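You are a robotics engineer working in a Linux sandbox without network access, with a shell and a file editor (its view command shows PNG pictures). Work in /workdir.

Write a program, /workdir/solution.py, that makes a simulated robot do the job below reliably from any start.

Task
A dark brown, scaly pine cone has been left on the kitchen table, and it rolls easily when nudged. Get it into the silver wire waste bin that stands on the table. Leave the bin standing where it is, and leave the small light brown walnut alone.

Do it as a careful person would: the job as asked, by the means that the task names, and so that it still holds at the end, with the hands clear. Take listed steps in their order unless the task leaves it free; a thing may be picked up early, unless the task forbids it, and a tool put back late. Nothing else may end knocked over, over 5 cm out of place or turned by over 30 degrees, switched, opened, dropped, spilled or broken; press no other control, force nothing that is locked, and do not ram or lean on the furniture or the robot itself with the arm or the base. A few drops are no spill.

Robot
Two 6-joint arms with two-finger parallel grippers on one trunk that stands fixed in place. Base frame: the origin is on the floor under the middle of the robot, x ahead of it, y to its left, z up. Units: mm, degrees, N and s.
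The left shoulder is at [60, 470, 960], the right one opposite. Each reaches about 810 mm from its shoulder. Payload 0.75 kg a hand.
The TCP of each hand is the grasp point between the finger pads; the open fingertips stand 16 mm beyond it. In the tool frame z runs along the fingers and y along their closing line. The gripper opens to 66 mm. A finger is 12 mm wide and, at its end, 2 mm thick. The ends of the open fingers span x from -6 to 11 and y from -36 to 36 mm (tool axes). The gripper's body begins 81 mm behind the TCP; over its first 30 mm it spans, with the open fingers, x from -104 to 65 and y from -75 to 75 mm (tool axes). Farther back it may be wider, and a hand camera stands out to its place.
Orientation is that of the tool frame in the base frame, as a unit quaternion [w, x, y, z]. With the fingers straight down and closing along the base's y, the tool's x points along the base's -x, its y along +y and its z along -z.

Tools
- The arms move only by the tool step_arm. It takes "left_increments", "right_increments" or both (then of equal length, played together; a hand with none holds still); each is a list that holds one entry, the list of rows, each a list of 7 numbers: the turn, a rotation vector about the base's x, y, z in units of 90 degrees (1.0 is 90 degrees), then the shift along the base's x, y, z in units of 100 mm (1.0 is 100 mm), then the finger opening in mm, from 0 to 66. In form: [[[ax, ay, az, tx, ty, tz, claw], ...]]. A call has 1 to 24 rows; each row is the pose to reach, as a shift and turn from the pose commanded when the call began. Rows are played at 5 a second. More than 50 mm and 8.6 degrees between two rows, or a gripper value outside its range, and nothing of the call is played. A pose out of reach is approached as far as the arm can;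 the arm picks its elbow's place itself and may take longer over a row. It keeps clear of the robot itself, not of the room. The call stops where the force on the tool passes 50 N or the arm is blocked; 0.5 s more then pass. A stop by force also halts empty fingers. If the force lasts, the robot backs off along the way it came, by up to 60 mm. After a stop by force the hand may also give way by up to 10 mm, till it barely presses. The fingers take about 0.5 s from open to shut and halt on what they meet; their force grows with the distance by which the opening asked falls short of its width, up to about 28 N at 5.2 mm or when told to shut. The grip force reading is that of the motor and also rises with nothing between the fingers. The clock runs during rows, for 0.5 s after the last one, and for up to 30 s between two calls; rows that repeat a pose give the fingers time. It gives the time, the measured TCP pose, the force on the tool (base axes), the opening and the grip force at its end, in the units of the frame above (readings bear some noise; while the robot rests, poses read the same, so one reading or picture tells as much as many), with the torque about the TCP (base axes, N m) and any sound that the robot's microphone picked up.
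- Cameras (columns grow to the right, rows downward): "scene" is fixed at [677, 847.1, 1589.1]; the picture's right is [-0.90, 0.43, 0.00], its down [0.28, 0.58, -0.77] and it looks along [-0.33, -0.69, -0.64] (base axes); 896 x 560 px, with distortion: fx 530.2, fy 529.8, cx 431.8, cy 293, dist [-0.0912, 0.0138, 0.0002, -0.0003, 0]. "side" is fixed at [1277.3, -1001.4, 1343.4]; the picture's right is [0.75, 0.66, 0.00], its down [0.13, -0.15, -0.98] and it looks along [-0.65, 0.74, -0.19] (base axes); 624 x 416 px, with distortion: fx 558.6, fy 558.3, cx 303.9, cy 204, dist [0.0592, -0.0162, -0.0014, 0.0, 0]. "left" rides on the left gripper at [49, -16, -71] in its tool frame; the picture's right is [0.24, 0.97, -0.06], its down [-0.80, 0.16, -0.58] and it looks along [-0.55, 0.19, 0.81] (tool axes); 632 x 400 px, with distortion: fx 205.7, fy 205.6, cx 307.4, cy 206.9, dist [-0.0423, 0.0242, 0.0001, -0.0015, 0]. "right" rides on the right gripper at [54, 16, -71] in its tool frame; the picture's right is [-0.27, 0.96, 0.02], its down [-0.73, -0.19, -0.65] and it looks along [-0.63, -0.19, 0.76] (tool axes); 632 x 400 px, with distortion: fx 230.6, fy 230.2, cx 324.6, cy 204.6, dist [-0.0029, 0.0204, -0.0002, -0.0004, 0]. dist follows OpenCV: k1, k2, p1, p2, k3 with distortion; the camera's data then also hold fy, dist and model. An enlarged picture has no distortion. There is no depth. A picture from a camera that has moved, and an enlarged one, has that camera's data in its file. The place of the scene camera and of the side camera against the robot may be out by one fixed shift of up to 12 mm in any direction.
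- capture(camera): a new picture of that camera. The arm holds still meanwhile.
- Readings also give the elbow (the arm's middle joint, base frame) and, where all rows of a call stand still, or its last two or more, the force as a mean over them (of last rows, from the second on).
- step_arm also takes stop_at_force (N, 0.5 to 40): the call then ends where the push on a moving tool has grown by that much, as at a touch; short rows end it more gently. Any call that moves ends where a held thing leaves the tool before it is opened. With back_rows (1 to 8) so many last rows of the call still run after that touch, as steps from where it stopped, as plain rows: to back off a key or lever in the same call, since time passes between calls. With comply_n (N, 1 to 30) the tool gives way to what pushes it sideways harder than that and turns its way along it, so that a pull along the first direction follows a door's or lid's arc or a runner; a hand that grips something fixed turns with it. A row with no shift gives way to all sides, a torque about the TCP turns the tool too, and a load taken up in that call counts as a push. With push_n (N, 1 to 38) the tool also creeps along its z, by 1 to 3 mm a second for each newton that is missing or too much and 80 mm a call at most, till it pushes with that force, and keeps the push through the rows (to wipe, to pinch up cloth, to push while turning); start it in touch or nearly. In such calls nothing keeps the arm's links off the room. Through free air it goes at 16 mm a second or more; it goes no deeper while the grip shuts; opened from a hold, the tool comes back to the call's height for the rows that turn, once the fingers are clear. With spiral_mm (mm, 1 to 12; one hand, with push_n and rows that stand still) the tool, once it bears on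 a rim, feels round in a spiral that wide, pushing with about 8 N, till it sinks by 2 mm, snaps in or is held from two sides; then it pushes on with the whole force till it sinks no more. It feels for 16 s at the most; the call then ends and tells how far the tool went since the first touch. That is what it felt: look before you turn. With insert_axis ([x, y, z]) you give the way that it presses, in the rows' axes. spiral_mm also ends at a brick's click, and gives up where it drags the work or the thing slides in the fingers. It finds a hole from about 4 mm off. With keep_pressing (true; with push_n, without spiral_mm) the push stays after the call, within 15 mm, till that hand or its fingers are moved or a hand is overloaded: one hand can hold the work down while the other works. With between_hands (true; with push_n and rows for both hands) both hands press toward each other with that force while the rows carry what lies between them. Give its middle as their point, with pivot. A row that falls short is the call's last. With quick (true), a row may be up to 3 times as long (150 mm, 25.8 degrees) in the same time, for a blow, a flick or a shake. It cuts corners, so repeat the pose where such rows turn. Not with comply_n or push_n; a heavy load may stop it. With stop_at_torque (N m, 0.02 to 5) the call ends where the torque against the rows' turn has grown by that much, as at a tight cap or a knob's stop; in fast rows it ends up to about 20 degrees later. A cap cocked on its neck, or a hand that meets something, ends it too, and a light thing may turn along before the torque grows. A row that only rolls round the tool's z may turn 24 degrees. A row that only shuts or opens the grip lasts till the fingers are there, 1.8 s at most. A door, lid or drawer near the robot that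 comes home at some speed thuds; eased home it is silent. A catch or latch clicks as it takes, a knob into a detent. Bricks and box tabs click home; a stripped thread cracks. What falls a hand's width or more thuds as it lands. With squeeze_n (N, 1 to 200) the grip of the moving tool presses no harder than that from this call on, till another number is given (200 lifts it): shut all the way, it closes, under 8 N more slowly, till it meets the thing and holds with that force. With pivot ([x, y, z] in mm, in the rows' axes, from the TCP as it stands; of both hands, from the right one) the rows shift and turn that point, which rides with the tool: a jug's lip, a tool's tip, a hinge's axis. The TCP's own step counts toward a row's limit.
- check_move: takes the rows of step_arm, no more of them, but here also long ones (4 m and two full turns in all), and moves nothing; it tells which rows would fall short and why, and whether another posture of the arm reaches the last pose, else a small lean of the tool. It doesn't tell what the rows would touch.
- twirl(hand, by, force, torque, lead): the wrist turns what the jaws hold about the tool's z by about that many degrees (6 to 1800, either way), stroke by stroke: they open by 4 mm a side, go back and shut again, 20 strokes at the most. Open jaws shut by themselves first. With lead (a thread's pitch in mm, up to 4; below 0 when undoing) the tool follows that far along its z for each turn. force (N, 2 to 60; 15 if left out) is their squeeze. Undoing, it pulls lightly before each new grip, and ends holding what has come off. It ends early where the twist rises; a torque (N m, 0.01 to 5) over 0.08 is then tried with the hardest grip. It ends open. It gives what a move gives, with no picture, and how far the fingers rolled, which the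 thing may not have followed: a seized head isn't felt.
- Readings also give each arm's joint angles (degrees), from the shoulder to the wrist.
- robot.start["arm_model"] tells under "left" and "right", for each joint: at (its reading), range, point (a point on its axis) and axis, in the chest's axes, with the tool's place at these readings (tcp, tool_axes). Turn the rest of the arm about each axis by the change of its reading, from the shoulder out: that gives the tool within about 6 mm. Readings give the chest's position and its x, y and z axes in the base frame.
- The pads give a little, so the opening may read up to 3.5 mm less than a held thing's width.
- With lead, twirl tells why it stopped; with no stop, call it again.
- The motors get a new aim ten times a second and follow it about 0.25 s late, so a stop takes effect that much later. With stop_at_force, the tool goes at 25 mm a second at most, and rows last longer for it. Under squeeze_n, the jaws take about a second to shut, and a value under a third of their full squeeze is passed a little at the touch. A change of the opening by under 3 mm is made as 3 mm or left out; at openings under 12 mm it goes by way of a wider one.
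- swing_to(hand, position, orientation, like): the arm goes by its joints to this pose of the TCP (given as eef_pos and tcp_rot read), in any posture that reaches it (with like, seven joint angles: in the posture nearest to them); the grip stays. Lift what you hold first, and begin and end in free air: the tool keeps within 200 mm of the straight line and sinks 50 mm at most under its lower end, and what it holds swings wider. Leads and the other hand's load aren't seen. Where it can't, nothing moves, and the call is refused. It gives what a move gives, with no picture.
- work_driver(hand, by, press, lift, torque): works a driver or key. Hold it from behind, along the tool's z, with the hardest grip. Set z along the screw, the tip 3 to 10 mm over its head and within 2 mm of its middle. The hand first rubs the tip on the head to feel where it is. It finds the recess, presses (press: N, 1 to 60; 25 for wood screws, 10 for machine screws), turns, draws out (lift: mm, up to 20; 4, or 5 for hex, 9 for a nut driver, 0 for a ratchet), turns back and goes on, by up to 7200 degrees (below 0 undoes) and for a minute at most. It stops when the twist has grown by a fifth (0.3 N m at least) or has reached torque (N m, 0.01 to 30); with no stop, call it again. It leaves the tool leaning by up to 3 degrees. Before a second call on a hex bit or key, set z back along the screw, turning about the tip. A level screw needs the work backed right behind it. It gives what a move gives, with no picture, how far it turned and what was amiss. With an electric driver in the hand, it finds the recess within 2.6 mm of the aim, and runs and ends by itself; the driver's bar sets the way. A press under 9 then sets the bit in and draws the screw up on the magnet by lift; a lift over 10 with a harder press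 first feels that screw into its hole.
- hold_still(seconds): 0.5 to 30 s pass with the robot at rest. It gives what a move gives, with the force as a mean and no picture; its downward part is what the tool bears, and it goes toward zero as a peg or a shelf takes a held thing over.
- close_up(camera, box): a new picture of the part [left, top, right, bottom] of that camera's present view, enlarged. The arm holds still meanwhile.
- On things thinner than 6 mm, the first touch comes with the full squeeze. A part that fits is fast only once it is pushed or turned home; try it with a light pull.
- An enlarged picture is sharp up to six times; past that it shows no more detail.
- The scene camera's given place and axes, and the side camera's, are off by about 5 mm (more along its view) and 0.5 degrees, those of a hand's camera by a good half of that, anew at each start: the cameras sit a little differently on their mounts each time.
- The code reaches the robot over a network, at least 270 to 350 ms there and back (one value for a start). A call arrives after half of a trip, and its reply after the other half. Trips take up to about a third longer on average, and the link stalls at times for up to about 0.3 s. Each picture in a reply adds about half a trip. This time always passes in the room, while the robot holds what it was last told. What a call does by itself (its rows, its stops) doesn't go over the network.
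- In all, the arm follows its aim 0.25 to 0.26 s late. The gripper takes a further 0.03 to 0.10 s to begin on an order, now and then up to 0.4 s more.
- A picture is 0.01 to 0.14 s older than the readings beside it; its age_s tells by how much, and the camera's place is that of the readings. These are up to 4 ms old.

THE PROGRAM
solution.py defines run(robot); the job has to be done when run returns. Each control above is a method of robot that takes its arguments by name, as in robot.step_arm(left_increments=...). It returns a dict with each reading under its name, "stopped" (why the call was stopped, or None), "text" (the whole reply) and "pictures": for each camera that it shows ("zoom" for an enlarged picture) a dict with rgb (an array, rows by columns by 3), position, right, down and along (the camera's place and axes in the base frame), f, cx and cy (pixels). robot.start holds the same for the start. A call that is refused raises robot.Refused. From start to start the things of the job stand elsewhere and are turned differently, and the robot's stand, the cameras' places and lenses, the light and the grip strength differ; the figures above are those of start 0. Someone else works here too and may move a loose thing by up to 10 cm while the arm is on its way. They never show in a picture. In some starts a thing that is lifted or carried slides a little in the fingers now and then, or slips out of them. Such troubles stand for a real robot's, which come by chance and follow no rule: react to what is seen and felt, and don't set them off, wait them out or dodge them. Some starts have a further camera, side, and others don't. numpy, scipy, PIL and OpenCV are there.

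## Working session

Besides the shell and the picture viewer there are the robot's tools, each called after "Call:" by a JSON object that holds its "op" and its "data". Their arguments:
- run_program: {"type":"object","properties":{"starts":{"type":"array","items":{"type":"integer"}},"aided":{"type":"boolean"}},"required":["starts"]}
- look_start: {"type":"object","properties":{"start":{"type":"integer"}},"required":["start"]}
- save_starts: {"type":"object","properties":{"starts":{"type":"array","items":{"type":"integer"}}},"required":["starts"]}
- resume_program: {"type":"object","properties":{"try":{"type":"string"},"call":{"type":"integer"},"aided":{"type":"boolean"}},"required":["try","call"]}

Start 0 reads:
time: 0.0
left_eef_pos: [300.4, 469.8, 1158.1]
left_tcp_rot: [-0.002, -0.001, 1.0, 0.001]
left_force: [-1.1, -0.1, 0.3]
left_torque: [-0.01, 0.05, -0.01]
left_grip_width: 65.9
left_finger_force: 0.1
left_joint angles: [0.1, -19.4, 0.0, 90.9, -0.1, 108.7, 0.1]
left_elbow: [16.0, 470.0, 1263.0]
right_eef_pos: [300.3, -470.2, 1157.7]
right_tcp_rot: [-0.004, 0.002, 1.0, -0.001]
right_force: [-0.5, 0.4, -0.9]
right_torque: [-0.05, -0.03, 0.0]
right_grip_width: 65.9
right_finger_force: 0.0
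right_joint angles: [0.0, -19.2, 0.0, 90.9, -0.1, 108.9, 0.2]
right_elbow: [17.2, -469.8, 1263.1]
chest position: [-0.0, 0.0, 960.0]
chest axes: [[1.0, 0.0, 0.0], [0.0, 1.0, 0.0], [0.0, 0.0, 1.0]]
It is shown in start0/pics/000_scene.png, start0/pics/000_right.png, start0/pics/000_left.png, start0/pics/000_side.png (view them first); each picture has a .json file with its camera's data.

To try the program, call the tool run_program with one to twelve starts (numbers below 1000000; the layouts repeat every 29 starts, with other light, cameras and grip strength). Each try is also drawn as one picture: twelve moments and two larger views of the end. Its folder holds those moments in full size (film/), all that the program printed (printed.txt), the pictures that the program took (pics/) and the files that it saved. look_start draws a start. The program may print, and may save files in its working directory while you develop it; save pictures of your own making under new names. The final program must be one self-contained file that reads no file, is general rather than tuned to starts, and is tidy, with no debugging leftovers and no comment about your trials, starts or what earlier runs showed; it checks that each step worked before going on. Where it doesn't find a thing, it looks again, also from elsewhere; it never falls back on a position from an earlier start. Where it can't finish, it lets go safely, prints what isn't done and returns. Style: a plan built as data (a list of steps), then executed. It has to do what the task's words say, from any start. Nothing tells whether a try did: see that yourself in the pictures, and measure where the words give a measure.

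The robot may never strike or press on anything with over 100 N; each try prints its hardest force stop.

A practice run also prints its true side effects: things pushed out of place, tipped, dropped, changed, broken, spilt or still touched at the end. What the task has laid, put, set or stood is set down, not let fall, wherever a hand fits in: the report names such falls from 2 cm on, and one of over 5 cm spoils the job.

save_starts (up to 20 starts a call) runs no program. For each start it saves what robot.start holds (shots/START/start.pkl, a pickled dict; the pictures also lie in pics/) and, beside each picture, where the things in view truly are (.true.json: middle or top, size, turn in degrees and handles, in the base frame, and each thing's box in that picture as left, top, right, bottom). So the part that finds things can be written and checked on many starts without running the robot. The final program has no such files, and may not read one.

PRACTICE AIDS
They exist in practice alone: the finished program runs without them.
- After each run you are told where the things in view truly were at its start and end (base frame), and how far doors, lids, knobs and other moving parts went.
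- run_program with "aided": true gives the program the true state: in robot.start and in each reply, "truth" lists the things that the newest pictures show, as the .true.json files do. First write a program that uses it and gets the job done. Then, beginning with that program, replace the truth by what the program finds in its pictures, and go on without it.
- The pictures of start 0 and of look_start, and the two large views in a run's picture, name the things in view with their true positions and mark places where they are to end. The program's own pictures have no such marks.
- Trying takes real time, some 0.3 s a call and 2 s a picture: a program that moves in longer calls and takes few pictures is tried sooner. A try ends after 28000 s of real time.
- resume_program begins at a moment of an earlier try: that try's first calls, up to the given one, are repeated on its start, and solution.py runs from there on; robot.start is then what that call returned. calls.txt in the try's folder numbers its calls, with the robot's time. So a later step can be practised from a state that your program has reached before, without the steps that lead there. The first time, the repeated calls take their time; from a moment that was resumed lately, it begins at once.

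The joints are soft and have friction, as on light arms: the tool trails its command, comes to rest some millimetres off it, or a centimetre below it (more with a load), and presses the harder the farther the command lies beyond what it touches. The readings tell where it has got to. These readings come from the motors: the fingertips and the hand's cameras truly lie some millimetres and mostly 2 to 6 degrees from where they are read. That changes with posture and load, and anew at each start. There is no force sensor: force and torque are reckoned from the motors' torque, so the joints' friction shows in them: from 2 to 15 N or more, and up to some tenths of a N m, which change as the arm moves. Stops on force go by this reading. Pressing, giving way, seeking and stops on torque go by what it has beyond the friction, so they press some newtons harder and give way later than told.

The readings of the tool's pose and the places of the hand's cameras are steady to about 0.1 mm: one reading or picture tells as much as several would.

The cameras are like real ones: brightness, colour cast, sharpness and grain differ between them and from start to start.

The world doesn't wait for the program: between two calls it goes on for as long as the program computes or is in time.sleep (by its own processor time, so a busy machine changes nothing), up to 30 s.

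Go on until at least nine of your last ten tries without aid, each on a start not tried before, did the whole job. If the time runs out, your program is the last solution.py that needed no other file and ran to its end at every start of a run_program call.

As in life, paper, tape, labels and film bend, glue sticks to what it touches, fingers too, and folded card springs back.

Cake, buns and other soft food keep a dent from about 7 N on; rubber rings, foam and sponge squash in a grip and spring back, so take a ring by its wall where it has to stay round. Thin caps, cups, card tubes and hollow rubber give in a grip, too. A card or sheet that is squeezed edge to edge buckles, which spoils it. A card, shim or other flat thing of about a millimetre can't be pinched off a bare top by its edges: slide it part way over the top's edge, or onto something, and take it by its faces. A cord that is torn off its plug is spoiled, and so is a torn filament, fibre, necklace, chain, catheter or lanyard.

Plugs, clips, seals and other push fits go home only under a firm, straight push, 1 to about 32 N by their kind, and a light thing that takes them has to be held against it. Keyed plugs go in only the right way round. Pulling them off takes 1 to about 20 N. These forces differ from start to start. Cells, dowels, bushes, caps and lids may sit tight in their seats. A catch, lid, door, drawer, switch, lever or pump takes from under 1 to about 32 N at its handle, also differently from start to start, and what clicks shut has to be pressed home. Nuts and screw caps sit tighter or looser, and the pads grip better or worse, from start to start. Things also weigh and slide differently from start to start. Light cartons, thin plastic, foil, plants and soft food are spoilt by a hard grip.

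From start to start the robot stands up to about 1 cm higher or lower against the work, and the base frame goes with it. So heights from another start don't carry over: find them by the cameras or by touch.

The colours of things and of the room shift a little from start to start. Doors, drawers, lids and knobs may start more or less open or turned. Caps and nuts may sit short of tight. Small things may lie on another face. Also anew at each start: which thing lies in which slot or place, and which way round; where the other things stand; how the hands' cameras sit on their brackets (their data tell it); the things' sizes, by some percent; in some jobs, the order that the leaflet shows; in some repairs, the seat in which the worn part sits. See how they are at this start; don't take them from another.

```bash
cd /workdir; ls -laR . | head -50; cat start0/pics/*.json; nproc; python3 -c "import cv2, scipy, numpy; print(cv2.__version__, scipy.__version__, numpy.__version__)"; pip list 2>/dev/null
```

```text
.:
total 16
drwxr-xr-x  4 agent agent 4096 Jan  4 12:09 .
drwxr-xr-x 22 root  root  4096 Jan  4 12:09 ..
drwxr-xr-x  2 agent agent 4096 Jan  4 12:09 pics
drwxr-xr-x  3 agent agent 4096 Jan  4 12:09 start0

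./pics:
total 8
drwxr-xr-x 2 agent agent 4096 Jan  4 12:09 .
drwxr-xr-x 4 agent agent 4096 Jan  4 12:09 ..

./start0:
total 12
drwxr-xr-x 3 agent agent 4096 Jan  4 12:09 .
drwxr-xr-x 4 agent agent 4096 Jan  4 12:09 ..
drwxr-xr-x 2 agent agent 4096 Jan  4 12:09 pics

./start0/pics:
total 2172
drwxr-xr-x 2 agent agent   4096 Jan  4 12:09 .
drwxr-xr-x 3 agent agent   4096 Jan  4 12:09 ..
-rw-r--r-- 1 agent agent    271 Jan  1  1970 000_left.json
-rw-r--r-- 1 agent agent 409243 Jan  1  1970 000_left.png
-rw-r--r-- 1 agent agent    277 Jan  1  1970 000_right.json
-rw-r--r-- 1 agent agent 359973 Jan  1  1970 000_right.png
-rw-r--r-- 1 agent agent    273 Jan  1  1970 000_scene.json
-rw-r--r-- 1 agent agent 923406 Jan  1  1970 000_scene.png
-rw-r--r-- 1 agent agent    274 Jan  1  1970 000_side.json
-rw-r--r-- 1 agent agent 501544 Jan  1  1970 000_side.png
{"position": [251.3, 454.8, 1228.8], "right": [-0.241, 0.9683, 0.0654], "down": [0.7997, 0.16, 0.5787], "along": [0.5498, 0.1918, -0.813], "f": 205.7, "cx": 307.4, "cy": 206.9, "fy": 205.6, "dist": [-0.0423, 0.0242, 0.0001, -0.0015, 0], "model": "radial", "age_s": 0.047}{"position": [247.4, -453.9, 1229.7], "right": [0.2711, 0.9622, -0.0268], "down": [0.737, -0.1896, 0.6487], "along": [0.6191, -0.1956, -0.7606], "f": 230.6, "cx": 324.6, "cy": 204.6, "fy": 230.2, "dist": [-0.0029, 0.0204, -0.0002, -0.0004, 0], "model": "radial", "age_s": 0.05}{"position": [677.0, 847.1, 1589.1], "right": [-0.9037, 0.4281, 0.0], "down": [0.2752, 0.5808, -0.7661], "along": [-0.328, -0.6923, -0.6427], "f": 530.2, "cx": 431.8, "cy": 293.0, "fy": 529.8, "dist": [-0.0912, 0.0138, 0.0002, -0.0003, 0], "model": "radial", "age_s": 0.07}{"position": [1277.3, -1001.4, 1343.4], "right": [0.7525, 0.6586, 0.0], "down": [0.1272, -0.1453, -0.9812], "along": [-0.6462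, 0.7383, -0.1931], "f": 558.6, "cx": 303.9, "cy": 204.0, "fy": 558.3, "dist": [0.0592, -0.0162, -0.0014, 0.0, 0], "model": "radial", "age_s": 0.053}2
4.12.0 1.16.1 2.3.5
```

View /workdir/start0/pics/000_scene.png

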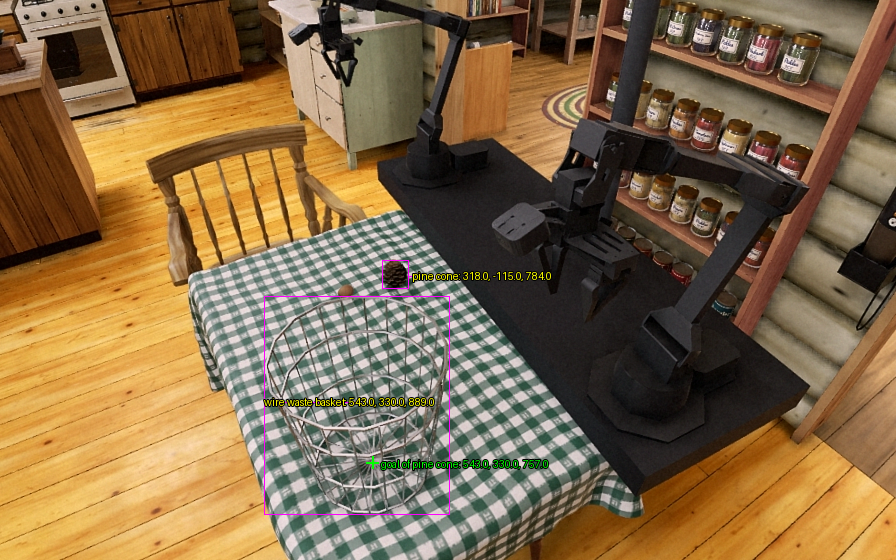

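View /workdir/start0/pics/000_right.png

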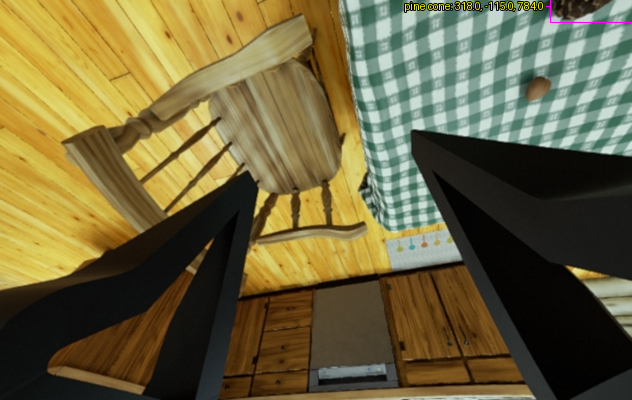

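View /workdir/start0/pics/000_left.png

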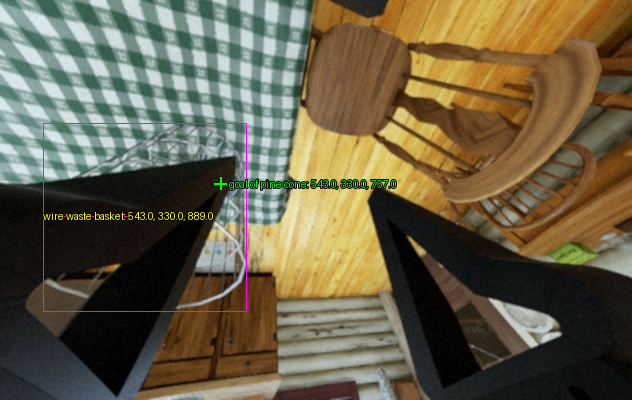

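View /workdir/start0/pics/000_side.png

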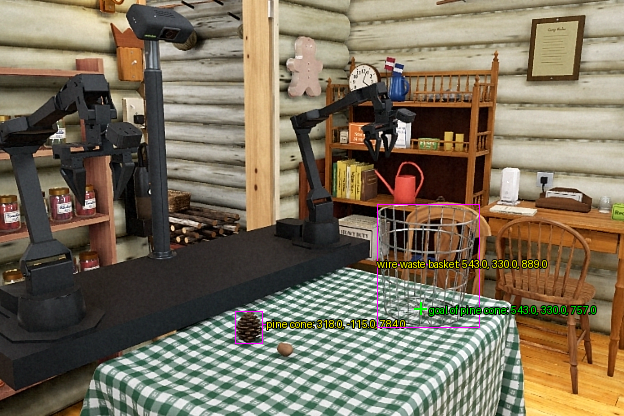

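Call:
{"op": "save_starts", "data": {"starts": [0,1,2,3,4,5,6,7,8,9,10,11,12,13,14,15,16,17,18,19]}}

```text
shots/0: start.pkl, pics/000_scene.true.json, pics/000_right.true.json, pics/000_left.true.json, pics/000_side.true.json
shots/1: start.pkl, pics/000_scene.true.json, pics/000_right.true.json, pics/000_left.true.json, pics/000_side.true.json
shots/2: start.pkl, pics/000_scene.true.json, pics/000_right.true.json, pics/000_left.true.json, pics/000_side.true.json
shots/3: start.pkl, pics/000_scene.true.json, pics/000_right.true.json, pics/000_left.true.json, pics/000_side.true.json
shots/4: start.pkl, pics/000_scene.true.json, pics/000_right.true.json, pics/000_left.true.json, pics/000_side.true.json
shots/5: start.pkl, pics/000_scene.true.json, pics/000_right.true.json, pics/000_left.true.json, pics/000_side.true.json
shots/6: start.pkl, pics/000_scene.true.json, pics/000_right.true.json, pics/000_left.true.json, pics/000_side.true.json
shots/7: start.pkl, pics/000_scene.true.json, pics/000_right.true.json, pics/000_left.true.json, pics/000_side.true.json
shots/8: start.pkl, pics/000_scene.true.json, pics/000_right.true.json, pics/000_left.true.json, pics/000_side.true.json
shots/9: start.pkl, pics/000_scene.true.json, pics/000_right.true.json, pics/000_left.true.json, pics/000_side.true.json
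shots/10: start.pkl, pics/000_scene.true.json, pics/000_right.true.json, pics/000_left.true.json, pics/000_side.true.json
shots/11: start.pkl, pics/000_scene.true.json, pics/000_right.true.json, pics/000_left.true.json, pics/000_side.true.json
shots/12: start.pkl, pics/000_scene.true.json, pics/000_right.true.json, pics/000_left.true.json, pics/000_side.true.json
shots/13: start.pkl, pics/000_scene.true.json, pics/000_right.true.json, pics/000_left.true.json, pics/000_side.true.json
shots/14: start.pkl, pics/000_scene.true.json, pics/000_right.true.json, pics/000_left.true.json, pics/000_side.true.json
shots/15: start.pkl, pics/000_scene.true.json, pics/000_right.true.json, pics/000_left.true.json, pics/000_side.true.json
shots/16: start.pkl, pics/000_scene.true.json, pics/000_right.true.json, pics/000_left.true.json, pics/000_side.true.json
shots/17: start.pkl, pics/000_scene.true.json, pics/000_right.true.json, pics/000_left.true.json, pics/000_side.true.json
shots/18: start.pkl, pics/000_scene.true.json, pics/000_right.true.json, pics/000_left.true.json, pics/000_side.true.json
shots/19: start.pkl, pics/000_scene.true.json, pics/000_right.true.json, pics/000_left.true.json, pics/000_side.true.json
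```

```bash
cd /workdir; ls shots/0 shots/0/pics; cat shots/0/pics/000_scene.true.json; echo; python3 -c "
import pickle
d=pickle.load(open('shots/0/start.pkl','rb'))
for k,v in d.items():
    if k=='pictures':
        for c,p in v.items(): print(c,{a:(b if a!='rgb' else b.shape) for a,b in p.items()})
    else: print(k,v)
"
for i in $(seq 0 19); do echo $i; cat shots/$i/pics/000_scene.true.json | tr -d '\n '; echo; done
```

```text
shots/0:
pics
start.pkl

shots/0/pics:
000_left.json
000_left.png
000_left.true.json
000_right.json
000_right.png
000_right.true.json
000_scene.json
000_scene.png
000_scene.true.json
000_side.json
000_side.png
000_side.true.json
{"time_s": 0.0, "things": [{"name": "pine cone", "centre": [318.0, -115.0, 784.0], "size": [66.0, 66.0, 71.0], "yaw": -110.0, "tilt": 0, "foot_top_z": [749.0, 819.0], "box": [382, 260, 408, 288]}, {"name": "wire waste basket", "centre": [543.0, 330.0, 889.0], "size": [264.0, 264.0, 281.0], "yaw": 165.0, "tilt": 0, "foot_top_z": [749.0, 1030.0], "box": [264, 296, 449, 514]}]}
stopped None
text time: 0.0
left_eef_pos: [300.4, 469.8, 1158.1]
left_tcp_rot: [-0.002, -0.001, 1.0, 0.001]
left_force: [-1.1, -0.1, 0.3]
left_torque: [-0.01, 0.05, -0.01]
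left_grip_width: 65.9
left_finger_force: 0.1
left_joint angles: [0.1, -19.4, 0.0, 90.9, -0.1, 108.7, 0.1]
left_elbow: [16.0, 470.0, 1263.0]
right_eef_pos: [300.3, -470.2, 1157.7]
right_tcp_rot: [-0.004, 0.002, 1.0, -0.001]
right_force: [-0.5, 0.4, -0.9]
right_torque: [-0.05, -0.03, 0.0]
right_grip_width: 65.9
right_finger_force: 0.0
right_joint angles: [0.0, -19.2, 0.0, 90.9, -0.1, 108.9, 0.2]
right_elbow: [17.2, -469.8, 1263.1]
chest position: [-0.0, 0.0, 960.0]
chest axes: [[1.0, 0.0, 0.0], [0.0, 1.0, 0.0], [0.0, 0.0, 1.0]]
time 0.0
left_eef_pos [300.4, 469.8, 1158.1]
left_tcp_rot [-0.002, -0.001, 1.0, 0.001]
left_force [-1.1, -0.1, 0.3]
left_torque [-0.01, 0.05, -0.01]
left_grip_width 65.9
left_finger_force 0.1
left_joint angles [0.1, -19.4, 0.0, 90.9, -0.1, 108.7, 0.1]
left_elbow [16.0, 470.0, 1263.0]
right_eef_pos [300.3, -470.2, 1157.7]
right_tcp_rot [-0.004, 0.002, 1.0, -0.001]
right_force [-0.5, 0.4, -0.9]
right_torque [-0.05, -0.03, 0.0]
right_grip_width 65.9
right_finger_force 0.0
right_joint angles [0.0, -19.2, 0.0, 90.9, -0.1, 108.9, 0.2]
right_elbow [17.2, -469.8, 1263.1]
chest position [-0.0, 0.0, 960.0]
chest axes [[1.0, 0.0, 0.0], [0.0, 1.0, 0.0], [0.0, 0.0, 1.0]]
scene {'position': array([ 677. ,  847.1, 1589.1]), 'right': array([-0.9037,  0.4281,  0.    ]), 'down': array([ 0.2752,  0.5808, -0.7661]), 'along': array([-0.328 , -0.6923, -0.6427]), 'f': 530.2, 'cx': 431.8, 'cy': 293.0, 'fy': 529.8, 'dist': array([-0.0912,  0.0138,  0.0002, -0.0003,  0.    ]), 'model': 'radial', 'age_s': 0.07, 'rgb': (560, 896, 3)}
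right {'position': array([ 247.4, -453.9, 1229.7]), 'right': array([ 0.2711,  0.9622, -0.0268]), 'down': array([ 0.737 , -0.1896,  0.6487]), 'along': array([ 0.6191, -0.1956, -0.7606]), 'f': 230.6, 'cx': 324.6, 'cy': 204.6, 'fy': 230.2, 'dist': array([-0.0029,  0.0204, -0.0002, -0.0004,  0.    ]), 'model': 'radial', 'age_s': 0.05, 'rgb': (400, 632, 3)}
left {'position': array([ 251.3,  454.8, 1228.8]), 'right': array([-0.241 ,  0.9683,  0.0654]), 'down': array([0.7997, 0.16  , 0.5787]), 'along': array([ 0.5498,  0.1918, -0.813 ]), 'f': 205.7, 'cx': 307.4, 'cy': 206.9, 'fy': 205.6, 'dist': array([-0.0423,  0.0242,  0.0001, -0.0015,  0.    ]), 'model': 'radial', 'age_s': 0.047, 'rgb': (400, 632, 3)}
side {'position': array([ 1277.3, -1001.4,  1343.4]), 'right': array([0.7525, 0.6586, 0.    ]), 'down': array([ 0.1272, -0.1453, -0.9812]), 'along': array([-0.6462,  0.7383, -0.1931]), 'f': 558.6, 'cx': 303.9, 'cy': 204.0, 'fy': 558.3, 'dist': array([ 0.0592, -0.0162, -0.0014,  0.    ,  0.    ]), 'model': 'radial', 'age_s': 0.053, 'rgb': (416, 624, 3)}
arm_model {'left': {'at': [0.09, -19.4, 0.0, 90.92, -0.1, 108.68, 0.08], 'range': [[-175.0, 175.0], [-104.0, 70.0], [0.0, 0.0], [2.0, 178.0], [-175.0, 175.0], [-105.0, 126.0], [-175.0, 175.0]], 'point': [[60.0, 470.0, -48.0], [60.0, 470.0, 0.0], [60.0, 470.0, 0.0], [16.5, 470.1, 302.7], [206.2, 469.8, 366.1], [301.0, 469.6, 397.8], [300.7, 469.8, 293.1]], 'axis': [[0.0, 0.0, -1.0], [0.0017, 1.0, 0.0], [0.0, 0.0, 0.0], [0.0017, 1.0, 0.0], [-0.9484, 0.0016, -0.317], [0.0011, 1.0, 0.0016], [0.0035, -0.0016, 1.0]], 'slides': [False, False, False, False, False, False, False], 'tcp': [300.4, 469.9, 198.1], 'tool_axes': [[-1.0, -0.0011, 0.0027], [-0.0011, 1.0, 0.0016], [-0.0027, 0.0016, -1.0]]}, 'right': {'at': [0.0, -19.25, 0.0, 90.9,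 -0.08, 108.88, 0.18], 'range': [[-175.0, 175.0], [-104.0, 70.0], [0.0, 0.0], [2.0, 178.0], [-175.0, 175.0], [-105.0, 126.0], [-175.0, 175.0]], 'point': [[60.0, -470.0, -48.1], [60.0, -470.0, 0.0], [60.0, -470.0, 0.0], [17.3, -470.0, 302.9], [207.2, -470.0, 365.8], [302.1, -470.0, 397.3], [301.1, -470.1, 292.6]], 'axis': [[0.0, 0.0, 1.0], [0.0, 1.0, 0.0], [0.0, 0.0, 0.0], [0.0, 1.0, 0.0], [0.9492, 0.0, 0.3148], [0.0004, 1.0, -0.0012], [-0.0092, -0.0012, -1.0]], 'slides': [False, False, False, False, False, False, False], 'tcp': [300.3, -470.2, 197.6], 'tool_axes': [[-1.0, 0.0043, 0.0084], [0.0043, 1.0, -0.0013], [-0.0084, -0.0012, -1.0]]}}
0
{"time_s":0.0,"things":[{"name":"pinecone","centre":[318.0,-115.0,784.0],"size":[66.0,66.0,71.0],"yaw":-110.0,"tilt":0,"foot_top_z":[749.0,819.0],"box":[382,260,408,288]},{"name":"wirewastebasket","centre":[543.0,330.0,889.0],"size":[264.0,264.0,281.0],"yaw":165.0,"tilt":0,"foot_top_z":[749.0,1030.0],"box":[264,296,449,514]}]}
1
{"time_s":0.0,"things":[{"name":"pinecone","centre":[581.0,-32.0,793.0],"size":[69.0,69.0,68.0],"yaw":33.0,"tilt":0,"foot_top_z":[759.0,827.0],"box":[389,451,436,500]},{"name":"wirewastebasket","centre":[502.0,234.0,899.0],"size":[264.0,264.0,281.0],"yaw":-8.0,"tilt":0,"foot_top_z":[759.0,1039.0],"box":[511,265,710,512]}]}
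2
{"time_s":0.0,"things":[{"name":"pinecone","centre":[598.0,260.0,781.0],"size":[59.0,59.0,77.0],"yaw":-116.0,"tilt":0,"foot_top_z":[743.0,820.0],"box":[414,464,447,499]},{"name":"wirewastebasket","centre":[533.0,1.0,877.0],"size":[253.0,253.0,269.0],"yaw":-144.0,"tilt":0,"foot_top_z":[743.0,1011.0],"box":[297,240,445,414]}]}
3
{"time_s":0.0,"things":[{"name":"pinecone","centre":[334.0,-218.0,788.0],"size":[65.0,65.0,71.0],"yaw":108.0,"tilt":0,"foot_top_z":[752.0,823.0],"box":[350,465,390,508]},{"name":"wirewastebasket","centre":[601.0,79.0,881.0],"size":[242.0,242.0,258.0],"yaw":30.0,"tilt":0,"foot_top_z":[752.0,1010.0],"box":[504,273,647,456]}]}
4
{"time_s":0.0,"things":[{"name":"pinecone","centre":[332.0,-61.0,784.0],"size":[66.0,66.0,75.0],"yaw":8.0,"tilt":0,"foot_top_z":[747.0,821.0],"box":[477,484,521,532]},{"name":"wirewastebasket","centre":[376.0,147.0,885.0],"size":[260.0,260.0,277.0],"yaw":75.0,"tilt":0,"foot_top_z":[747.0,1023.0],"box":[538,279,730,518]}]}
5
{"time_s":0.0,"things":[{"name":"pinecone","centre":[414.0,-30.0,787.0],"size":[60.0,60.0,74.0],"yaw":113.0,"tilt":0,"foot_top_z":[749.0,824.0],"box":[446,417,474,449]},{"name":"wirewastebasket","centre":[497.0,222.0,890.0],"size":[264.0,264.0,281.0],"yaw":87.0,"tilt":0,"foot_top_z":[749.0,1030.0],"box":[526,287,665,463]}]}
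6
{"time_s":0.0,"things":[{"name":"pinecone","centre":[666.0,390.0,786.0],"size":[67.0,67.0,70.0],"yaw":40.0,"tilt":0,"foot_top_z":[751.0,821.0],"box":[476,449,505,479]},{"name":"wirewastebasket","centre":[451.0,-30.0,895.0],"size":[271.0,271.0,288.0],"yaw":-170.0,"tilt":0,"foot_top_z":[751.0,1039.0],"box":[358,202,474,340]}]}
7
{"time_s":0.0,"things":[{"name":"pinecone","centre":[369.0,-295.0,797.0],"size":[60.0,60.0,79.0],"yaw":112.0,"tilt":0,"foot_top_z":[758.0,837.0],"box":[321,502,361,545]},{"name":"wirewastebasket","centre":[426.0,50.0,898.0],"size":[262.0,262.0,279.0],"yaw":-111.0,"tilt":0,"foot_top_z":[758.0,1037.0],"box":[431,261,603,474]}]}
8
{"time_s":0.0,"things":[{"name":"pinecone","centre":[434.0,83.0,788.0],"size":[64.0,64.0,68.0],"yaw":-57.0,"tilt":0,"foot_top_z":[754.0,822.0],"box":[555,357,589,393]},{"name":"wirewastebasket","centre":[468.0,-339.0,887.0],"size":[250.0,250.0,266.0],"yaw":38.0,"tilt":0,"foot_top_z":[754.0,1020.0],"box":[312,397,512,597]}]}
9
{"time_s":0.0,"things":[{"name":"pinecone","centre":[423.0,-176.0,793.0],"size":[59.0,59.0,69.0],"yaw":-166.0,"tilt":0,"foot_top_z":[758.0,827.0],"box":[374,259,399,286]},{"name":"wirewastebasket","centre":[422.0,198.0,890.0],"size":[247.0,247.0,263.0],"yaw":48.0,"tilt":0,"foot_top_z":[758.0,1021.0],"box":[323,298,481,476]},{"name":"walnut","centre":[440.0,-371.0,774.0],"size":[42.0,35.0,32.0],"yaw":1.0,"tilt":2,"foot_top_z":[758.0,791.0],"box":[365,213,380,226]}]}
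10
{"time_s":0.0,"things":[{"name":"pinecone","centre":[334.0,-507.0,789.0],"size":[68.0,68.0,74.0],"yaw":9.0,"tilt":0,"foot_top_z":[752.0,827.0],"box":[197,285,227,317]},{"name":"wirewastebasket","centre":[591.0,-186.0,890.0],"size":[260.0,260.0,277.0],"yaw":-49.0,"tilt":0,"foot_top_z":[752.0,1029.0],"box":[187,283,340,474]}]}
11
{"time_s":0.0,"things":[{"name":"pinecone","centre":[644.0,-722.0,796.0],"size":[68.0,68.0,70.0],"yaw":79.0,"tilt":0,"foot_top_z":[761.0,831.0],"box":[187,416,219,446]},{"name":"wirewastebasket","centre":[370.0,-845.0,897.0],"size":[256.0,256.0,272.0],"yaw":114.0,"tilt":0,"foot_top_z":[761.0,1033.0],"box":[119,235,246,375]}]}
12
{"time_s":0.0,"things":[{"name":"pinecone","centre":[459.0,181.0,798.0],"size":[64.0,64.0,77.0],"yaw":94.0,"tilt":0,"foot_top_z":[759.0,836.0],"box":[448,446,491,496]},{"name":"wirewastebasket","centre":[471.0,-70.0,903.0],"size":[269.0,269.0,287.0],"yaw":160.0,"tilt":0,"foot_top_z":[759.0,1046.0],"box":[202,259,398,504]},{"name":"walnut","centre":[462.0,394.0,775.0],"size":[42.0,35.0,32.0],"yaw":179.0,"tilt":0,"foot_top_z":[759.0,791.0],"box":[598,505,623,532]}]}
13
{"time_s":0.0,"things":[{"name":"pinecone","centre":[254.0,-41.0,794.0],"size":[69.0,69.0,76.0],"yaw":-117.0,"tilt":0,"foot_top_z":[756.0,832.0],"box":[397,379,431,414]},{"name":"wirewastebasket","centre":[482.0,344.0,883.0],"size":[238.0,238.0,253.0],"yaw":92.0,"tilt":0,"foot_top_z":[756.0,1009.0],"box":[586,312,739,483]}]}
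14
{"time_s":0.0,"things":[{"name":"pinecone","centre":[352.0,-187.0,783.0],"size":[65.0,65.0,73.0],"yaw":-40.0,"tilt":0,"foot_top_z":[746.0,819.0],"box":[373,454,417,501]},{"name":"wirewastebasket","centre":[438.0,114.0,874.0],"size":[241.0,241.0,257.0],"yaw":-87.0,"tilt":0,"foot_top_z":[746.0,1003.0],"box":[456,222,613,417]}]}
15
{"time_s":0.0,"things":[{"name":"pinecone","centre":[587.0,134.0,797.0],"size":[62.0,62.0,75.0],"yaw":34.0,"tilt":0,"foot_top_z":[760.0,834.0],"box":[385,283,405,303]},{"name":"wirewastebasket","centre":[779.0,465.0,904.0],"size":[271.0,271.0,288.0],"yaw":-10.0,"tilt":0,"foot_top_z":[760.0,1048.0],"box":[385,330,512,456]}]}
16
{"time_s":0.0,"things":[{"name":"pinecone","centre":[319.0,-75.0,790.0],"size":[59.0,59.0,74.0],"yaw":-105.0,"tilt":0,"foot_top_z":[753.0,827.0],"box":[402,415,435,456]},{"name":"wirewastebasket","centre":[547.0,234.0,885.0],"size":[248.0,248.0,264.0],"yaw":164.0,"tilt":0,"foot_top_z":[753.0,1017.0],"box":[577,319,750,538]}]}
17
{"time_s":0.0,"things":[{"name":"pinecone","centre":[588.0,-155.0,781.0],"size":[67.0,67.0,68.0],"yaw":4.0,"tilt":0,"foot_top_z":[747.0,816.0],"box":[495,467,537,511]},{"name":"wirewastebasket","centre":[541.0,198.0,889.0],"size":[266.0,266.0,283.0],"yaw":-21.0,"tilt":0,"foot_top_z":[747.0,1031.0],"box":[519,220,667,407]}]}
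18
{"time_s":0.0,"things":[{"name":"pinecone","centre":[416.0,11.0,784.0],"size":[66.0,66.0,78.0],"yaw":-157.0,"tilt":0,"foot_top_z":[745.0,823.0],"box":[492,448,534,498]},{"name":"wirewastebasket","centre":[461.0,273.0,872.0],"size":[238.0,238.0,254.0],"yaw":-31.0,"tilt":0,"foot_top_z":[745.0,999.0],"box":[567,276,714,464]}]}
19
{"time_s":0.0,"things":[{"name":"pinecone","centre":[291.0,-329.0,789.0],"size":[61.0,61.0,68.0],"yaw":-54.0,"tilt":0,"foot_top_z":[755.0,823.0],"box":[501,276,532,311]},{"name":"wirewastebasket","centre":[425.0,133.0,895.0],"size":[264.0,264.0,281.0],"yaw":77.0,"tilt":0,"foot_top_z":[755.0,1036.0],"box":[310,307,522,562]}]}
```

Call:
{"op": "save_starts", "data": {"starts": [20,21,22,23,24,25,26,27,28,29,30,31,32,33,34,35,36,37,38,39]}}

```text
shots/20: start.pkl, pics/000_scene.true.json, pics/000_right.true.json, pics/000_left.true.json, pics/000_side.true.json
shots/21: start.pkl, pics/000_scene.true.json, pics/000_right.true.json, pics/000_left.true.json, pics/000_side.true.json
shots/22: start.pkl, pics/000_scene.true.json, pics/000_right.true.json, pics/000_left.true.json, pics/000_side.true.json
shots/23: start.pkl, pics/000_scene.true.json, pics/000_right.true.json, pics/000_left.true.json, pics/000_side.true.json
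shots/24: start.pkl, pics/000_scene.true.json, pics/000_right.true.json, pics/000_left.true.json, pics/000_side.true.json
shots/25: start.pkl, pics/000_scene.true.json, pics/000_right.true.json, pics/000_left.true.json, pics/000_side.true.json
shots/26: start.pkl, pics/000_scene.true.json, pics/000_right.true.json, pics/000_left.true.json, pics/000_side.true.json
shots/27: start.pkl, pics/000_scene.true.json, pics/000_right.true.json, pics/000_left.true.json, pics/000_side.true.json
shots/28: start.pkl, pics/000_scene.true.json, pics/000_right.true.json, pics/000_left.true.json, pics/000_side.true.json
shots/29: start.pkl, pics/000_scene.true.json, pics/000_right.true.json, pics/000_left.true.json, pics/000_side.true.json
shots/30: start.pkl, pics/000_scene.true.json, pics/000_right.true.json, pics/000_left.true.json, pics/000_side.true.json
shots/31: start.pkl, pics/000_scene.true.json, pics/000_right.true.json, pics/000_left.true.json, pics/000_side.true.json
shots/32: start.pkl, pics/000_scene.true.json, pics/000_right.true.json, pics/000_left.true.json, pics/000_side.true.json
shots/33: start.pkl, pics/000_scene.true.json, pics/000_right.true.json, pics/000_left.true.json, pics/000_side.true.json
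shots/34: start.pkl, pics/000_scene.true.json, pics/000_right.true.json, pics/000_left.true.json, pics/000_side.true.json
shots/35: start.pkl, pics/000_scene.true.json, pics/000_right.true.json, pics/000_left.true.json, pics/000_side.true.json
shots/36: start.pkl, pics/000_scene.true.json, pics/000_right.true.json, pics/000_left.true.json, pics/000_side.true.json
shots/37: start.pkl, pics/000_scene.true.json, pics/000_right.true.json, pics/000_left.true.json, pics/000_side.true.json
shots/38: start.pkl, pics/000_scene.true.json, pics/000_right.true.json, pics/000_left.true.json, pics/000_side.true.json
shots/39: start.pkl, pics/000_scene.true.json, pics/000_right.true.json, pics/000_left.true.json, pics/000_side.true.json
```

```bash
cd /workdir; mkdir -p dev; cat > dev/common.py <<'E'
import pickle, json, glob, os, numpy as np, cv2
def load(i):
    d=pickle.load(open(f'/workdir/shots/{i}/start.pkl','rb'))
    T={}
    for f in glob.glob(f'/workdir/shots/{i}/pics/*.true.json'):
        for t in json.load(open(f))['things']:
            T.setdefault(t['name'],dict(t,boxes={}))['boxes'][os.path.basename(f)[4:-10]]=t['box']
    return d,T
def starts():
    return sorted(int(os.path.basename(p)) for p in glob.glob('/workdir/shots/*'))
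def sheet(ims,cols,path,size=None):
    if size is None: size=(max(i.shape[1] for i in ims),max(i.shape[0] for i in ims))
    w,h=size; rows=(len(ims)+cols-1)//cols
    S=np.zeros((rows*h,cols*w,3),np.uint8)
    for k,im in enumerate(ims):
        s=min(w/im.shape[1],h/im.shape[0])
        r=cv2.resize(im,None,fx=s,fy=s,interpolation=cv2.INTER_AREA if s<1 else cv2.INTER_CUBIC)[:h,:w]
        S[k//cols*h:k//cols*h+r.shape[0],k%cols*w:k%cols*w+r.shape[1]]=r
    cv2.imwrite(path,S[...,::-1])
E
cd dev; python3 -c "
from common import *
for i in starts():
    d,T=load(i)
    c=T.get('pine cone');b=T.get('wire waste basket');w=T.get('walnut')
    p=d['pictures']['scene']
    print(i,'cone',c['centre'],c['size'],c['tilt'],list(c['boxes']),'bin',b['centre'][:2],b['size'][1:],'wal',w and w['centre'],list(T) if len(T)>3 else '', 'side' in d['pictures'],p['position'],p['rgb'].shape,p['f'], d['left_eef_pos'], d['right_eef_pos'])
"
```

```text
Traceback (most recent call last):
  File "<string>", line 4, in <module>
    d,T=load(i)
        ~~~~^^^
  File "/workdir/dev/common.py", line 7, in load
    T.setdefault(t['name'],dict(t,boxes={}))['boxes'][os.path.basename(f)[4:-10]]=t['box']
                                                                                  ~^^^^^^^
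KeyError: 'box'
```

```bash
cd /workdir/dev; sed -i "s/=t\['box'\]/=t.get('box')/" common.py; python3 -c "
from common import *
for i in starts():
    d,T=load(i)
    c=T.get('pine cone');b=T.get('wire waste basket');w=T.get('walnut')
    p=d['pictures']['scene']
    print(i,'cone',c['centre'],c['size'][1:],c['tilt'],'bin',b['centre'][:2],b['size'][1:],'wal',w and w['centre'][:2],list(T) if len(T)>3 else '', 'side' in d['pictures'],p['position'],p['rgb'].shape[:2],p['f'])
print([ (load(i)[0]['left_eef_pos'],load(i)[0]['right_eef_pos']) for i in (1,5,11,33)])
ims=[load(i)[0]['pictures']['scene']['rgb'] for i in range(29)]
for k in range(3): sheet(ims[k*12:k*12+12],3,f'scene{k}.png',(640,420))
"
```

```text
0 cone [318.0, -115.0, 784.0] [66.0, 71.0] 0 bin [543.0, 330.0] [264.0, 281.0] wal None  True [ 677.   847.1 1589.1] (560, 896) 530.2
1 cone [581.0, -32.0, 793.0] [69.0, 68.0] 0 bin [502.0, 234.0] [264.0, 281.0] wal None  True [1278.9   71.  1527. ] (560, 896) 669.8
2 cone [598.0, 260.0, 781.0] [59.0, 77.0] 0 bin [533.0, 1.0] [253.0, 269.0] wal None  True [ 769.   508.1 1678.5] (560, 896) 500.7
3 cone [334.0, -218.0, 788.0] [65.0, 71.0] 0 bin [601.0, 79.0] [242.0, 258.0] wal None  True [ 728.6 -953.3 1650.9] (560, 896) 701.6
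4 cone [332.0, -61.0, 784.0] [66.0, 75.0] 0 bin [376.0, 147.0] [260.0, 277.0] wal None  True [ 778.6 -543.3 1631.8] (560, 896) 715.7
5 cone [414.0, -30.0, 787.0] [60.0, 74.0] 0 bin [497.0, 222.0] [264.0, 281.0] wal None  True [1237.4 -513.8 1916.9] (560, 896) 701.6
6 cone [666.0, 390.0, 786.0] [67.0, 70.0] 0 bin [451.0, -30.0] [271.0, 288.0] wal None  True [ 880.5  473.6 1859.2] (560, 896) 449.5
7 cone [369.0, -295.0, 797.0] [60.0, 79.0] 0 bin [426.0, 50.0] [262.0, 279.0] wal None  True [ 804.7 -501.7 1623.5] (560, 896) 590.0
8 cone [434.0, 83.0, 788.0] [64.0, 68.0] 0 bin [468.0, -339.0] [250.0, 266.0] wal None  True [ 755.1 -554.4 1788.9] (560, 896) 646.5
9 cone [423.0, -176.0, 793.0] [59.0, 69.0] 0 bin [422.0, 198.0] [247.0, 263.0] wal [440.0, -371.0]  True [ 435.   622.2 1746.6] (560, 896) 529.3
10 cone [334.0, -507.0, 789.0] [68.0, 74.0] 0 bin [591.0, -186.0] [260.0, 277.0] wal None  True [1311.4  352.9 1890.6] (560, 896) 701.6
11 cone [644.0, -722.0, 796.0] [68.0, 70.0] 0 bin [370.0, -845.0] [256.0, 272.0] wal None  True [1232.5  -94.5 1859. ] (560, 896) 551.6
12 cone [459.0, 181.0, 798.0] [64.0, 77.0] 0 bin [471.0, -70.0] [269.0, 287.0] wal [462.0, 394.0]  True [1141.2  383.2 1540.2] (560, 896) 660.5
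13 cone [254.0, -41.0, 794.0] [69.0, 76.0] 0 bin [482.0, 344.0] [238.0, 253.0] wal None  True [ 882.6 -203.9 1848.1] (560, 896) 606.4
14 cone [352.0, -187.0, 783.0] [65.0, 73.0] 0 bin [438.0, 114.0] [241.0, 257.0] wal None  True [ 623.7 -543.6 1528.6] (560, 896) 555.6
15 cone [587.0, 134.0, 797.0] [62.0, 75.0] 0 bin [779.0, 465.0] [271.0, 288.0] wal None  True [ 958.4  559.5 1964.4] (560, 896) 421.7
16 cone [319.0, -75.0, 790.0] [59.0, 74.0] 0 bin [547.0, 234.0] [248.0, 264.0] wal None  True [1157.8 -319.1 1588.2] (560, 896) 662.4
17 cone [588.0, -155.0, 781.0] [67.0, 68.0] 0 bin [541.0, 198.0] [266.0, 283.0] wal None  True [ 827.2 -740.4 1572.7] (560, 896) 602.9
18 cone [416.0, 11.0, 784.0] [66.0, 78.0] 0 bin [461.0, 273.0] [238.0, 254.0] wal None  True [ 936.5 -659.1 1510.4] (560, 896) 686.8
19 cone [291.0, -329.0, 789.0] [61.0, 68.0] 0 bin [425.0, 133.0] [264.0, 281.0] wal None  True [ 324.8  747.6 1694.9] (560, 896) 722.8
20 cone [484.0, -90.0, 789.0] [65.0, 76.0] 0 bin [554.0, 167.0] [249.0, 265.0] wal None  True [ 873.2 -692.7 2108.3] (560, 896) 694.6
21 cone [363.0, -191.0, 778.0] [67.0, 71.0] 0 bin [464.0, 89.0] [257.0, 274.0] wal None  True [ 705.8 -493.2 1585.9] (560, 896) 561.8
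22 cone [487.0, 206.0, 795.0] [68.0, 73.0] 0 bin [393.0, -146.0] [236.0, 252.0] wal None  True [ 830.9 -714.1 1521.8] (560, 896) 708.6
23 cone [256.0, -74.0, 780.0] [68.0, 77.0] 0 bin [440.0, 181.0] [252.0, 268.0] wal None  True [ 963.2 -445.4 1586.3] (560, 896) 640.7
24 cone [493.0, -197.0, 781.0] [64.0, 68.0] 0 bin [566.0, 37.0] [267.0, 284.0] wal [471.0, -353.0]  True [1051.9  -35.9 1865. ] (560, 896) 674.8
25 cone [395.0, -113.0, 797.0] [66.0, 77.0] 0 bin [536.0, 223.0] [264.0, 281.0] wal None  True [ 926.5 -528.4 1640. ] (560, 896) 666.8
26 cone [432.0, -236.0, 785.0] [65.0, 77.0] 0 bin [367.0, 133.0] [253.0, 269.0] wal None  True [1014.   698.4 1888.4] (560, 896) 694.6
27 cone [528.0, -61.0, 794.0] [62.0, 74.0] 0 bin [593.0, 237.0] [262.0, 279.0] wal None  True [ 986.  -602.6 1646.5] (560, 896) 649.8
28 cone [530.0, -58.0, 794.0] [60.0, 77.0] 0 bin [471.0, 246.0] [248.0, 264.0] wal None  True [ 743.5 -721.6 1566.8] (560, 896) 661.0
29 cone [318.0, -115.0, 784.0] [66.0, 71.0] 0 bin [543.0, 330.0] [264.0, 281.0] wal None  True [ 934.5  563.7 1743.2] (560, 896) 500.5
30 cone [581.0, -32.0, 793.0] [69.0, 68.0] 0 bin [502.0, 234.0] [264.0, 281.0] wal None  True [ 858.2 -612.6 1663.7] (560, 896) 667.5
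31 cone [598.0, 260.0, 781.0] [59.0, 77.0] 0 bin [533.0, 1.0] [253.0, 269.0] wal None  True [ 739.4  523.6 1682.5] (560, 896) 516.2
32 cone [334.0, -218.0, 788.0] [65.0, 71.0] 0 bin [601.0, 79.0] [242.0, 258.0] wal None  True [-140.3 -361.  1558.7] (560, 896) 512.8
33 cone [332.0, -61.0, 784.0] [66.0, 75.0] 0 bin [376.0, 147.0] [260.0, 277.0] wal None  True [ 880.3 -766.4 1894.1] (560, 896) 694.6
34 cone [414.0, -30.0, 787.0] [60.0, 74.0] 0 bin [497.0, 222.0] [264.0, 281.0] wal None  True [1100.4  100.7 1663.4] (560, 896) 704.3
35 cone [666.0, 390.0, 786.0] [67.0, 70.0] 0 bin [451.0, -30.0] [271.0, 288.0] wal None  True [ 676.8 -836.  1629.6] (560, 896) 674.2
36 cone [369.0, -295.0, 797.0] [60.0, 79.0] 0 bin [426.0, 50.0] [262.0, 279.0] wal [390.0, -397.0]  True [ 986.   461.7 1571.6] (560, 896) 701.6
37 cone [434.0, 83.0, 788.0] [64.0, 68.0] 0 bin [468.0, -338.0] [250.0, 266.0] wal None  True [ 911.2  332.8 1803.3] (560, 896) 686.0
38 cone [423.0, -176.0, 793.0] [59.0, 69.0] 0 bin [422.0, 198.0] [247.0, 263.0] wal [440.0, -371.0]  True [ 818.8 -426.3 1760.6] (560, 896) 626.2
39 cone [334.0, -507.0, 789.0] [68.0, 74.0] 0 bin [591.0, -186.0] [260.0, 277.0] wal None  True [ 974.7  -99.3 1831.6] (560, 896) 637.9
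[([300.2, 469.8, 1158.1], [300.2, -470.3, 1157.3]), ([283.4, 213.3, 1215.6], [300.4, -470.1, 1157.4]), ([300.1, 470.6, 1158.0], [293.3, -376.7, 1220.6]), ([300.2, 470.5, 1157.2], [300.4, -470.1, 1157.8])]
```

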